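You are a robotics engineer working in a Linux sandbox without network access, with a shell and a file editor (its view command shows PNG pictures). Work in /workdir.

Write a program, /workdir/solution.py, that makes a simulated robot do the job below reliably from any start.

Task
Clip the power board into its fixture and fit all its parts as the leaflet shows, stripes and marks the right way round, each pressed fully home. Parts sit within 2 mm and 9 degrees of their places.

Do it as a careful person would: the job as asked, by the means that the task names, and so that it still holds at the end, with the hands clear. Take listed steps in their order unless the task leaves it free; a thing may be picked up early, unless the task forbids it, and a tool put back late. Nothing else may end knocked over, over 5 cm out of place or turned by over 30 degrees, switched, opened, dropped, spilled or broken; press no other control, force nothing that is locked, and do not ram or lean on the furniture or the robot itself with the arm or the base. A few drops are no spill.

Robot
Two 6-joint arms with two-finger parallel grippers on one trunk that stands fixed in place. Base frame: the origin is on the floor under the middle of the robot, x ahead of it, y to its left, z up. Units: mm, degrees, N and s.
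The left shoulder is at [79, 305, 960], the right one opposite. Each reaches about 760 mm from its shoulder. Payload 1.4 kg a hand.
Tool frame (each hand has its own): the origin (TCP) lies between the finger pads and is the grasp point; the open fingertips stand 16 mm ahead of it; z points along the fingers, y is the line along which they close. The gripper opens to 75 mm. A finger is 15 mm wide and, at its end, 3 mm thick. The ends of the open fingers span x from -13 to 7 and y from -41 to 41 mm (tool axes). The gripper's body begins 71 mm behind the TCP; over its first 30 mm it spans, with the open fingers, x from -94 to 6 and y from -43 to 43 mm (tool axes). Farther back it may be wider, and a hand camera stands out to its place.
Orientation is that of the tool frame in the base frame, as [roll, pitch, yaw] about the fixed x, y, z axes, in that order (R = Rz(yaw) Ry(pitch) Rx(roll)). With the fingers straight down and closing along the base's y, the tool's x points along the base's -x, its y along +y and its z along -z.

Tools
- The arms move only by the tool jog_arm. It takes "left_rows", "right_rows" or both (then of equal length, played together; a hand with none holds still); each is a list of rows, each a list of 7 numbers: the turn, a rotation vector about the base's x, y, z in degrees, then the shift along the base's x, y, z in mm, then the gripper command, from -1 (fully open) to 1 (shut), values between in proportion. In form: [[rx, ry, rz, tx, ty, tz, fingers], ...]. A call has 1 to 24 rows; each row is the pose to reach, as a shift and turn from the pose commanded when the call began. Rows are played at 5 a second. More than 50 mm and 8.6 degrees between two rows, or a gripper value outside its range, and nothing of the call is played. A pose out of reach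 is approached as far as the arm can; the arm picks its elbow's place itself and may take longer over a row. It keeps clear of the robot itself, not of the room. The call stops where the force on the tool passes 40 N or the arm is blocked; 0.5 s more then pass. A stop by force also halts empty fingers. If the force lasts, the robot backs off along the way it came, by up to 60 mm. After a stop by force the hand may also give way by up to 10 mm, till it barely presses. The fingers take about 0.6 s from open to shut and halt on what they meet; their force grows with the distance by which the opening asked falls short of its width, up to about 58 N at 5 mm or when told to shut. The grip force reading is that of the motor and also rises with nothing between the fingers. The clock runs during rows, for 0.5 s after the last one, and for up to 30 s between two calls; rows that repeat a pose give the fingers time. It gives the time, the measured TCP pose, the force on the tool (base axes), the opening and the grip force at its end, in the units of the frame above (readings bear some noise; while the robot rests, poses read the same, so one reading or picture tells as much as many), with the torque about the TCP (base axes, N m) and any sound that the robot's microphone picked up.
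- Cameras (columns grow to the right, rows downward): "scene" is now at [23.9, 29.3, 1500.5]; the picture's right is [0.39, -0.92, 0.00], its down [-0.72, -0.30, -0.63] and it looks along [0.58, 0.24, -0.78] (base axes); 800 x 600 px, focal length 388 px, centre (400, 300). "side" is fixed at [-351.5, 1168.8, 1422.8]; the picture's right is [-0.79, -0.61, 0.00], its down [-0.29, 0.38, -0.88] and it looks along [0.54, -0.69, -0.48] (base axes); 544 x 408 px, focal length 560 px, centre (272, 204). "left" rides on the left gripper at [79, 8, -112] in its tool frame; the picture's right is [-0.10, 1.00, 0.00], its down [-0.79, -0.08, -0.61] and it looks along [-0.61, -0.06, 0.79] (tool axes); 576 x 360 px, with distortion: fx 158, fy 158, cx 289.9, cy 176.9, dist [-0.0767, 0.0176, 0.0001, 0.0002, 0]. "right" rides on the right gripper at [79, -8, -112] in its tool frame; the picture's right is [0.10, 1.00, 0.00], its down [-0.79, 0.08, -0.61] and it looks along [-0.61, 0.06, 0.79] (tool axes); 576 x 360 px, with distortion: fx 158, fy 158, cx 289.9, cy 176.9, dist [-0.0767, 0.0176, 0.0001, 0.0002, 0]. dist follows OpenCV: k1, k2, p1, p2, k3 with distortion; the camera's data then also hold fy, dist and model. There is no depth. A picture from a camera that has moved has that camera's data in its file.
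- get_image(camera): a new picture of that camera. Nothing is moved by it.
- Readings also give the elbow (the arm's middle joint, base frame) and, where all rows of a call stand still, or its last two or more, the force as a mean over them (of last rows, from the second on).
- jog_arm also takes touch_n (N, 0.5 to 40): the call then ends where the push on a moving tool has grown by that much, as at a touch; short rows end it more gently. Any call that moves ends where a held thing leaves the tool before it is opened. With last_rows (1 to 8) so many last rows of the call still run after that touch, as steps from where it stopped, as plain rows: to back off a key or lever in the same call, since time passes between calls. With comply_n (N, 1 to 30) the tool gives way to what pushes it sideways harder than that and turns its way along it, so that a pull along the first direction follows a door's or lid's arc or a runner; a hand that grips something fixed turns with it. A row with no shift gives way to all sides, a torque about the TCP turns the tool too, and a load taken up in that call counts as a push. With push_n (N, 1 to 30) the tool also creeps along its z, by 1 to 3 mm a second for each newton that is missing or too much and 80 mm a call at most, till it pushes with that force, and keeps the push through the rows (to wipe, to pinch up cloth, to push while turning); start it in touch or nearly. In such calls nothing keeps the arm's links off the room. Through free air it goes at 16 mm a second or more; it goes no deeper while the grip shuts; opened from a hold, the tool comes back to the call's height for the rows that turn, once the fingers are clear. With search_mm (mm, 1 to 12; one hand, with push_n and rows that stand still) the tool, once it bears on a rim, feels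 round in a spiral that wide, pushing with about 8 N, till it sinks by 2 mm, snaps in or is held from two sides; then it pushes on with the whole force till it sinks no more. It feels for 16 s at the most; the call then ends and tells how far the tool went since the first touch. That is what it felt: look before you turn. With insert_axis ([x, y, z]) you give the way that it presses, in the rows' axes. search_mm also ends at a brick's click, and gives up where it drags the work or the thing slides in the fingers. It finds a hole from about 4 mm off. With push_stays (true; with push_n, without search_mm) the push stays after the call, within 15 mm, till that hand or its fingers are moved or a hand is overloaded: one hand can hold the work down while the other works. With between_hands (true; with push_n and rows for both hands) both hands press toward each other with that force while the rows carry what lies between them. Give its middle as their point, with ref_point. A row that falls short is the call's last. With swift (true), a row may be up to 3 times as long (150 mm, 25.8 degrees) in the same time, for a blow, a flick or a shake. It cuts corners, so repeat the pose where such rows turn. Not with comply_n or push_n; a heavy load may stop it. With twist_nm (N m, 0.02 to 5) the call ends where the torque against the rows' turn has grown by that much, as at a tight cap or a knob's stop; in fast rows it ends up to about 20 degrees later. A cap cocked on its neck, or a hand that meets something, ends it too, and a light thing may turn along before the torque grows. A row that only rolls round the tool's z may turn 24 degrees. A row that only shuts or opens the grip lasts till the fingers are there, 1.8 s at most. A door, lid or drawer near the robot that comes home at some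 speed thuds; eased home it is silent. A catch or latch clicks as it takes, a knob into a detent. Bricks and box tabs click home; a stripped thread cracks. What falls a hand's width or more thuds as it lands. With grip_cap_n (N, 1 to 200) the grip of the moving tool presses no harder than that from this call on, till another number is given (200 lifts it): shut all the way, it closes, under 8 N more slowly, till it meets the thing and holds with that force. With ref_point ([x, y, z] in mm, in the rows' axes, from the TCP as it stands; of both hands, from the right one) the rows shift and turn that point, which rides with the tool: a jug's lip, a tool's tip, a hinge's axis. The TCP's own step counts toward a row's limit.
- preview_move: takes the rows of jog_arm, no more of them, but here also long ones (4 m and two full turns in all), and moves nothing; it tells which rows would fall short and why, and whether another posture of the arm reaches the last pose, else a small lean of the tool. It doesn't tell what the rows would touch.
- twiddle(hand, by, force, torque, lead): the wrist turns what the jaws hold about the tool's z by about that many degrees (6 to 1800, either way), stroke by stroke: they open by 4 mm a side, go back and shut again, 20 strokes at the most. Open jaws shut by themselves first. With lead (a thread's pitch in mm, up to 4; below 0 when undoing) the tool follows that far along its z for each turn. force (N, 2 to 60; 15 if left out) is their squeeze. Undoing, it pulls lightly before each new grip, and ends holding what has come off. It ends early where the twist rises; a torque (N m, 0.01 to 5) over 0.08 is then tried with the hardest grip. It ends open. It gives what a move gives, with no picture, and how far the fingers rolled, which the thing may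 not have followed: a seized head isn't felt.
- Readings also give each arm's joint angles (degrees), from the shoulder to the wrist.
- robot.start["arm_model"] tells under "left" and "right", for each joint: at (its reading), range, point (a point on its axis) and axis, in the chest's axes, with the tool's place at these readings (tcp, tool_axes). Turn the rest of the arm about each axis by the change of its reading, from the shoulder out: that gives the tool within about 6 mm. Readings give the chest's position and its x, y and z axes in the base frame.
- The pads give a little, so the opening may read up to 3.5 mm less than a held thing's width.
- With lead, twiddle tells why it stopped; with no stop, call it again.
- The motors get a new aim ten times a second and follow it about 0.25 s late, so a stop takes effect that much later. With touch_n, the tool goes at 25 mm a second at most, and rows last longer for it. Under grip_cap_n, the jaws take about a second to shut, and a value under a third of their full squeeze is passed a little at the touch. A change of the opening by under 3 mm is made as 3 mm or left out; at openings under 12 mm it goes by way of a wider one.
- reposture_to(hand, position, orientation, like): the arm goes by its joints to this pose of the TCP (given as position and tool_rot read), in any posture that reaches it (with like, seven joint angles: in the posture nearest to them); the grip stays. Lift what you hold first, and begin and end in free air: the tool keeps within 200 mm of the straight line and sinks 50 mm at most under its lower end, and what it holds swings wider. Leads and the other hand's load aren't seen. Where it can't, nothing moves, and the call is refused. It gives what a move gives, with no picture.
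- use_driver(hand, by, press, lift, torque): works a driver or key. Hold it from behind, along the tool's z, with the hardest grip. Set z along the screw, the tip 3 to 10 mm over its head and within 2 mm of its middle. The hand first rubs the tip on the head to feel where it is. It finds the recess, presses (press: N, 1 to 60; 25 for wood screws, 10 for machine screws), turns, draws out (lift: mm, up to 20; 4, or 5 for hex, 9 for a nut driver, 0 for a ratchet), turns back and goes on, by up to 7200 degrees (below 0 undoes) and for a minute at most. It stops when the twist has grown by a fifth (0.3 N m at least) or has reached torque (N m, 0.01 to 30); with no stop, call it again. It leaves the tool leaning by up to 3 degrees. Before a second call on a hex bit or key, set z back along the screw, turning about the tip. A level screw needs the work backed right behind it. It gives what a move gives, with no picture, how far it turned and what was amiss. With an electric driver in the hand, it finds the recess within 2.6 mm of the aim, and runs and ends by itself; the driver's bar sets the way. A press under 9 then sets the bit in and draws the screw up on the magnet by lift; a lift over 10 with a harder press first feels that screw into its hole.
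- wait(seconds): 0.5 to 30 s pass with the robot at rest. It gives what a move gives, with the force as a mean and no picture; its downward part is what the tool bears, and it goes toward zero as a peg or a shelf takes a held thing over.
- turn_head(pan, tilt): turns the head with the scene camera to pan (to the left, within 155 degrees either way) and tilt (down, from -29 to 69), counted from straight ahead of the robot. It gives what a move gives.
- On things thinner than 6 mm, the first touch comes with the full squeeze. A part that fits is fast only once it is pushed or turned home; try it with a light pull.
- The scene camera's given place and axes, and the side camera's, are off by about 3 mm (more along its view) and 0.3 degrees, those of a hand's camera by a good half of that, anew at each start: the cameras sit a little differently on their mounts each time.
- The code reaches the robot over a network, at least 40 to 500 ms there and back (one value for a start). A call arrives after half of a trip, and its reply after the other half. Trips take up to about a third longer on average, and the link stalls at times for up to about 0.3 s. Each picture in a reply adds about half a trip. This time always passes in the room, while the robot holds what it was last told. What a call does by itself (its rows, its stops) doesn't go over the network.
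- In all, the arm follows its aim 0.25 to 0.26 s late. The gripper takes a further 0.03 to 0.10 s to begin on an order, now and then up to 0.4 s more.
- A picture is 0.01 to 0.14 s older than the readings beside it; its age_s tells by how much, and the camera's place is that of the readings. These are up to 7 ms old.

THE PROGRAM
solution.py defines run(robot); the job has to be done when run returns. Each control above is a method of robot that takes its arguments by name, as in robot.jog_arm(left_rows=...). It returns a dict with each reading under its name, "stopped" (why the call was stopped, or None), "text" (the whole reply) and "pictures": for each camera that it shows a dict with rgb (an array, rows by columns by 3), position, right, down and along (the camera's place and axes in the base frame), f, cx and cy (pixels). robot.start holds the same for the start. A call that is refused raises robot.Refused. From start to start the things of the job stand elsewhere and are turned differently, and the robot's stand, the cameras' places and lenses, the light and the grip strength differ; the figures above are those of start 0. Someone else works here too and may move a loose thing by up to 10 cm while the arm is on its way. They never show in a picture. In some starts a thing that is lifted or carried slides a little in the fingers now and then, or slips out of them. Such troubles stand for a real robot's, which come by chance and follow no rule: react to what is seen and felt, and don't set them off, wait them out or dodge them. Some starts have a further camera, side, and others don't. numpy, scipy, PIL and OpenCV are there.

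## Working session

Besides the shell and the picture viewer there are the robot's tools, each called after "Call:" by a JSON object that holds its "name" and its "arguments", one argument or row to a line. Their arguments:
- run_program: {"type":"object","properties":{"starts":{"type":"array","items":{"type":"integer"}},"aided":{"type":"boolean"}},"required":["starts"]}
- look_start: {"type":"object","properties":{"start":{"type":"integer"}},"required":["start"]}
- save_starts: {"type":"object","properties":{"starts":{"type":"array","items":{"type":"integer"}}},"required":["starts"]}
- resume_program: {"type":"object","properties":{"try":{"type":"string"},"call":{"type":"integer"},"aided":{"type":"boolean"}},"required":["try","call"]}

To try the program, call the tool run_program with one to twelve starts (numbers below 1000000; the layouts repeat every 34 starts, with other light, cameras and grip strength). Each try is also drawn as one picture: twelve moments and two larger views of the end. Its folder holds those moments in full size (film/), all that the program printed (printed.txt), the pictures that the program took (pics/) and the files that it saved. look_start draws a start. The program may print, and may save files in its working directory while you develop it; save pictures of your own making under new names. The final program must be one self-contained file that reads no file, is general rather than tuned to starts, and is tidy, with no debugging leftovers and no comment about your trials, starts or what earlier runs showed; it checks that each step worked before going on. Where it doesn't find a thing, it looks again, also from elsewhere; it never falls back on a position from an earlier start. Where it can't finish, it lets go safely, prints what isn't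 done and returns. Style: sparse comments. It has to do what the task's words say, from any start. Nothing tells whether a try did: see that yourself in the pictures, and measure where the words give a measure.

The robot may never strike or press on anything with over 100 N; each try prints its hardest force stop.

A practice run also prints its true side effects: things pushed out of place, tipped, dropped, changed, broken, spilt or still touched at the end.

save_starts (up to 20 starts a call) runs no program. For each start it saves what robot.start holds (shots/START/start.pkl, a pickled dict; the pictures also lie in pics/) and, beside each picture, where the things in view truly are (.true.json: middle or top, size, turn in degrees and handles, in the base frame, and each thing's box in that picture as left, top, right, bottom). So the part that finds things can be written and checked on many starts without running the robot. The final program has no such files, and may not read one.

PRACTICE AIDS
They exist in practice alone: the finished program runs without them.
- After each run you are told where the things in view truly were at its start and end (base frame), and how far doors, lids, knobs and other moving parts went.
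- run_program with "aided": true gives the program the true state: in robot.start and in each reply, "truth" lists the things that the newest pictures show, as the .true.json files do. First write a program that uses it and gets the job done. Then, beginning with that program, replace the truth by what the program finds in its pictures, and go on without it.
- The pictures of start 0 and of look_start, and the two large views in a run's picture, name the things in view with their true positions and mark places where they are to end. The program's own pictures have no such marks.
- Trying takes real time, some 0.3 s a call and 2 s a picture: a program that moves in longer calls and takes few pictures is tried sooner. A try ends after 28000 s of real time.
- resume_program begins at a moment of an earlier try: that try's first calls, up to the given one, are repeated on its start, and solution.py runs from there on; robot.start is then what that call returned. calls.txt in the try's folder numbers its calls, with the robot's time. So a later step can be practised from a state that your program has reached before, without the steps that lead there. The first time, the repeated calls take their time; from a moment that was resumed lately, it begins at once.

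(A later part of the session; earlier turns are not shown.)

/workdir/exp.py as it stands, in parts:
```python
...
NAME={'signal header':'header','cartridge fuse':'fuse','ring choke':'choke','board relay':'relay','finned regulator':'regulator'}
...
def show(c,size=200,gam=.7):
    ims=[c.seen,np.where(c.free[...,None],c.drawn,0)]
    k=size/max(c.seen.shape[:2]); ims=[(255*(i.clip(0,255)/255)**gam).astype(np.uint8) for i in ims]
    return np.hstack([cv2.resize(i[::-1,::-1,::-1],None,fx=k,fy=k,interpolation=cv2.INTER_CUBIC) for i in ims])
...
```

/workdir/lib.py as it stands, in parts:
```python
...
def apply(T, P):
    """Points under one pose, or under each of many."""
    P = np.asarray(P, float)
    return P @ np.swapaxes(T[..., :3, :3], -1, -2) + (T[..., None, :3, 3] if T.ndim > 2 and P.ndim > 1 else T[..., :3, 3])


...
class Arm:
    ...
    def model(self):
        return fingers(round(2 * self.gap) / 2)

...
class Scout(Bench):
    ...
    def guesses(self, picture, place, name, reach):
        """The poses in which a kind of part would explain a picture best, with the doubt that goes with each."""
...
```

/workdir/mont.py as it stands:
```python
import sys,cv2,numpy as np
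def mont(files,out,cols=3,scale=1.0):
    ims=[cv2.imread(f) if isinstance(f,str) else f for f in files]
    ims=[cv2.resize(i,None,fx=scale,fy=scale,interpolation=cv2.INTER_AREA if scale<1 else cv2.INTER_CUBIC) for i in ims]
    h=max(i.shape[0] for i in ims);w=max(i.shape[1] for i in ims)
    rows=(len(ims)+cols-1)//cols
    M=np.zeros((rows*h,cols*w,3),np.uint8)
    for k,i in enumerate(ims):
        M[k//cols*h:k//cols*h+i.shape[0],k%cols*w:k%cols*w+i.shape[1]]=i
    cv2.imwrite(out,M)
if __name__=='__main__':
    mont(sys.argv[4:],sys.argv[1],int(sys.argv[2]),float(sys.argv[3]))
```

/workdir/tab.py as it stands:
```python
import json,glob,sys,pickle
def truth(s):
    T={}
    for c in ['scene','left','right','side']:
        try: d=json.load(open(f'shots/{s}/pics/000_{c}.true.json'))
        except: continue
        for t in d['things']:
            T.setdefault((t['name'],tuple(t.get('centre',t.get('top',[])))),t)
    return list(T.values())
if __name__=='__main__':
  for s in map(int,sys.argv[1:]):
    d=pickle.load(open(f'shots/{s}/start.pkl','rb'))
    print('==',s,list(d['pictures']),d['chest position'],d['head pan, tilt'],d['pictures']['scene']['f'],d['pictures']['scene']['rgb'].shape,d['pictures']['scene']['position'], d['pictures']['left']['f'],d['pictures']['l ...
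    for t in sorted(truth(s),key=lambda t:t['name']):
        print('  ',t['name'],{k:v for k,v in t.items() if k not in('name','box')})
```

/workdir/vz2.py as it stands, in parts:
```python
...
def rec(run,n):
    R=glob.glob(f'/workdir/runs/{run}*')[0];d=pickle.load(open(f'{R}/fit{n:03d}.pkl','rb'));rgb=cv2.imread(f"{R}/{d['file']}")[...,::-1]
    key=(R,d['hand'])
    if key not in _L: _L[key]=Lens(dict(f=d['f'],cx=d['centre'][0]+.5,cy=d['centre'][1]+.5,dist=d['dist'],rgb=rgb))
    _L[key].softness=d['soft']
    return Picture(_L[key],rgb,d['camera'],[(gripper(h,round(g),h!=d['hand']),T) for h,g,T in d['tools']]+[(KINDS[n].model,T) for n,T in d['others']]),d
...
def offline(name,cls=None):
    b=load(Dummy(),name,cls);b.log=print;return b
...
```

View /workdir/v/a.png

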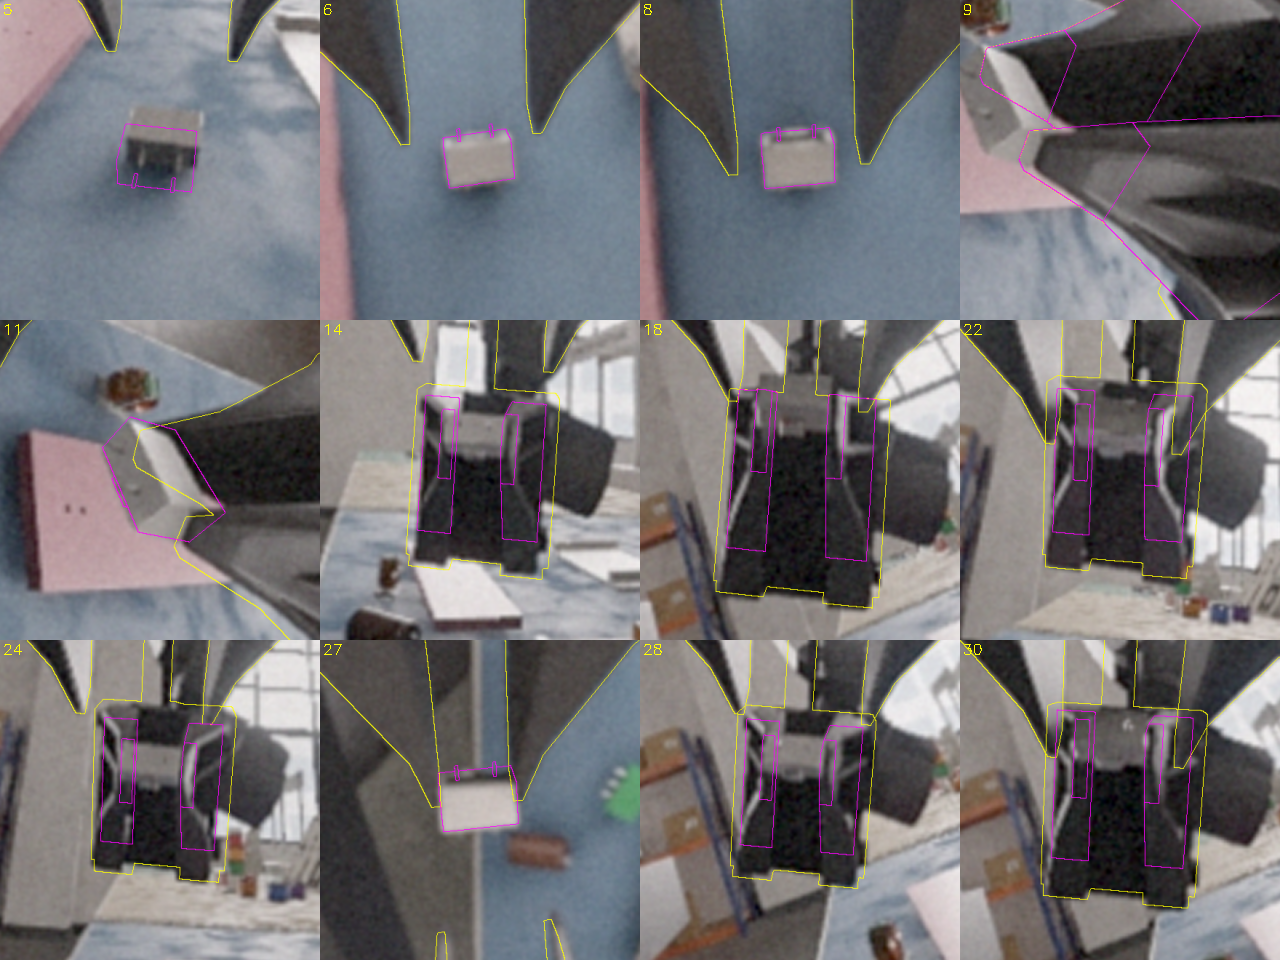

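```bash
cd /workdir; rm -f v/*; cat > t34.py <<'E'
from vz2 import *
from tab import truth
import collections
Z=collections.defaultdict(collections.Counter)
for s in range(34):
    for t in truth(s):
        n=NAME.get(t['name'],t['name'])
        if n in KINDS: Z[n][(int(t['centre'][2]),tuple(int(x) for x in t['size']) if 0 else t.get('tilt',''))]+=1
for n,c in Z.items(): print(n,sorted(c.items()))
print([t for t in truth(17) if 'header' in t['name']])
b=offline('032_start17/state170');ims=[]
for n in (5,6,7,8):
    P,d=rec('032',n);g=b.guesses(P,apply(d['T'],KINDS['header'].model.middle),'header',20)
    print(n,[(int(s),int(e.gain),e.T[2,:3].round(1).tolist(),e.T[:2,2].round(1).tolist()) for s,e,_,_ in g[:4]])
    ims+=[show(e.last,150) for _,e,_,_ in g[:4]]
mont(ims,'v/a.png',4,1)
E
python t34.py
```

```text
header [((746, 70), 29), ((747, 90), 1), ((748, 70), 2), ((748, 91), 1), ((754, 0), 1)]
small capacitor [((748, 90), 56), ((749, 90), 11), ((759, 0), 1)]
relay [((748, 90), 2), ((753, 0), 55), ((754, 0), 10), ((756, 7), 1)]
choke [((750, 94), 1), ((756, 0), 28), ((758, 0), 1), ((758, 10), 1), ((758, 11), 1), ((759, 6), 1), ((759, 12), 1)]
transformer [((759, 0), 27), ((760, 0), 4), ((760, 6), 1), ((760, 7), 1), ((762, 1), 1)]
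three-way terminal [((747, 90), 33), ((756, 0), 1)]
four-way terminal [((747, 90), 31), ((748, 98), 1), ((749, 98), 1), ((749, 114), 1)]
large capacitor [((752, 90), 52), ((754, 90), 16)]
regulator [((751, 90), 29), ((752, 98), 1), ((754, 86), 2), ((754, 90), 1), ((754, 96), 1)]
fuse [((745, 0), 20), ((745, 18), 1), ((746, 0), 3), ((746, 150), 2), ((747, 134), 1), ((753, 25), 1), ((754, 0), 3), ((757, 0), 2), ((761, 0), 1)]
[{'name': 'signal header', 'centre': [605.0, -150.0, 746.0], 'size': [14.0, 24.0, 20.0], 'yaw': 17.0, 'tilt': 70, 'foot_top_z': [736.0, 756.0], 'box': [410, 224, 422, 235]}]
5 [(194, 143, [-0.9, 0.0, 0.3], [0.2, 0.9]), (190, 144, [-0.9, 0.0, 0.3], [0.2, 0.9]), (187, 141, [-0.9, -0.0, 0.3], [0.2, 0.9]), (135, 120, [1.0, 0.0, 0.3], [0.2, 0.9])]
6 [(228, 138, [1.0, -0.0, -0.1], [0.2, 1.0]), (220, 138, [1.0, 0.0, 0.0], [-0.2, -1.0]), (197, 118, [-0.9, -0.1, 0.3], [-0.1, -0.9]), (175, 106, [0.3, 0.0, -0.9], [0.1, 0.3])]
7 [(211, 125, [-0.9, -0.1, 0.3], [-0.1, -0.9]), (202, 123, [1.0, -0.0, -0.1], [0.2, 1.0]), (197, 120, [0.9, 0.0, -0.4], [-0.2, -0.9]), (166, 97, [-1.0, -0.0, 0.3], [0.2, 0.9])]
8 [(257, 157, [-1.0, 0.0, 0.2], [0.2, 1.0]), (248, 144, [-0.9, 0.0, 0.4], [-0.2, -0.9]), (246, 143, [1.0, 0.0, -0.1], [0.2, 1.0]), (231, 135, [1.0, -0.0, 0.2], [-0.2, -1.0])]
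```

View /workdir/v/a.png

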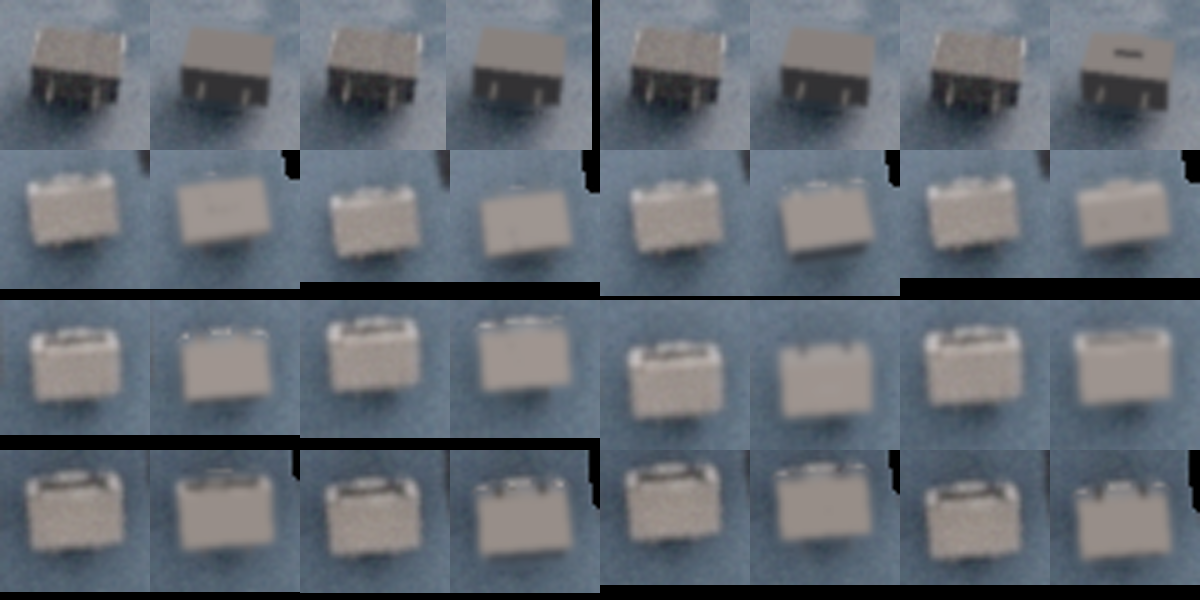

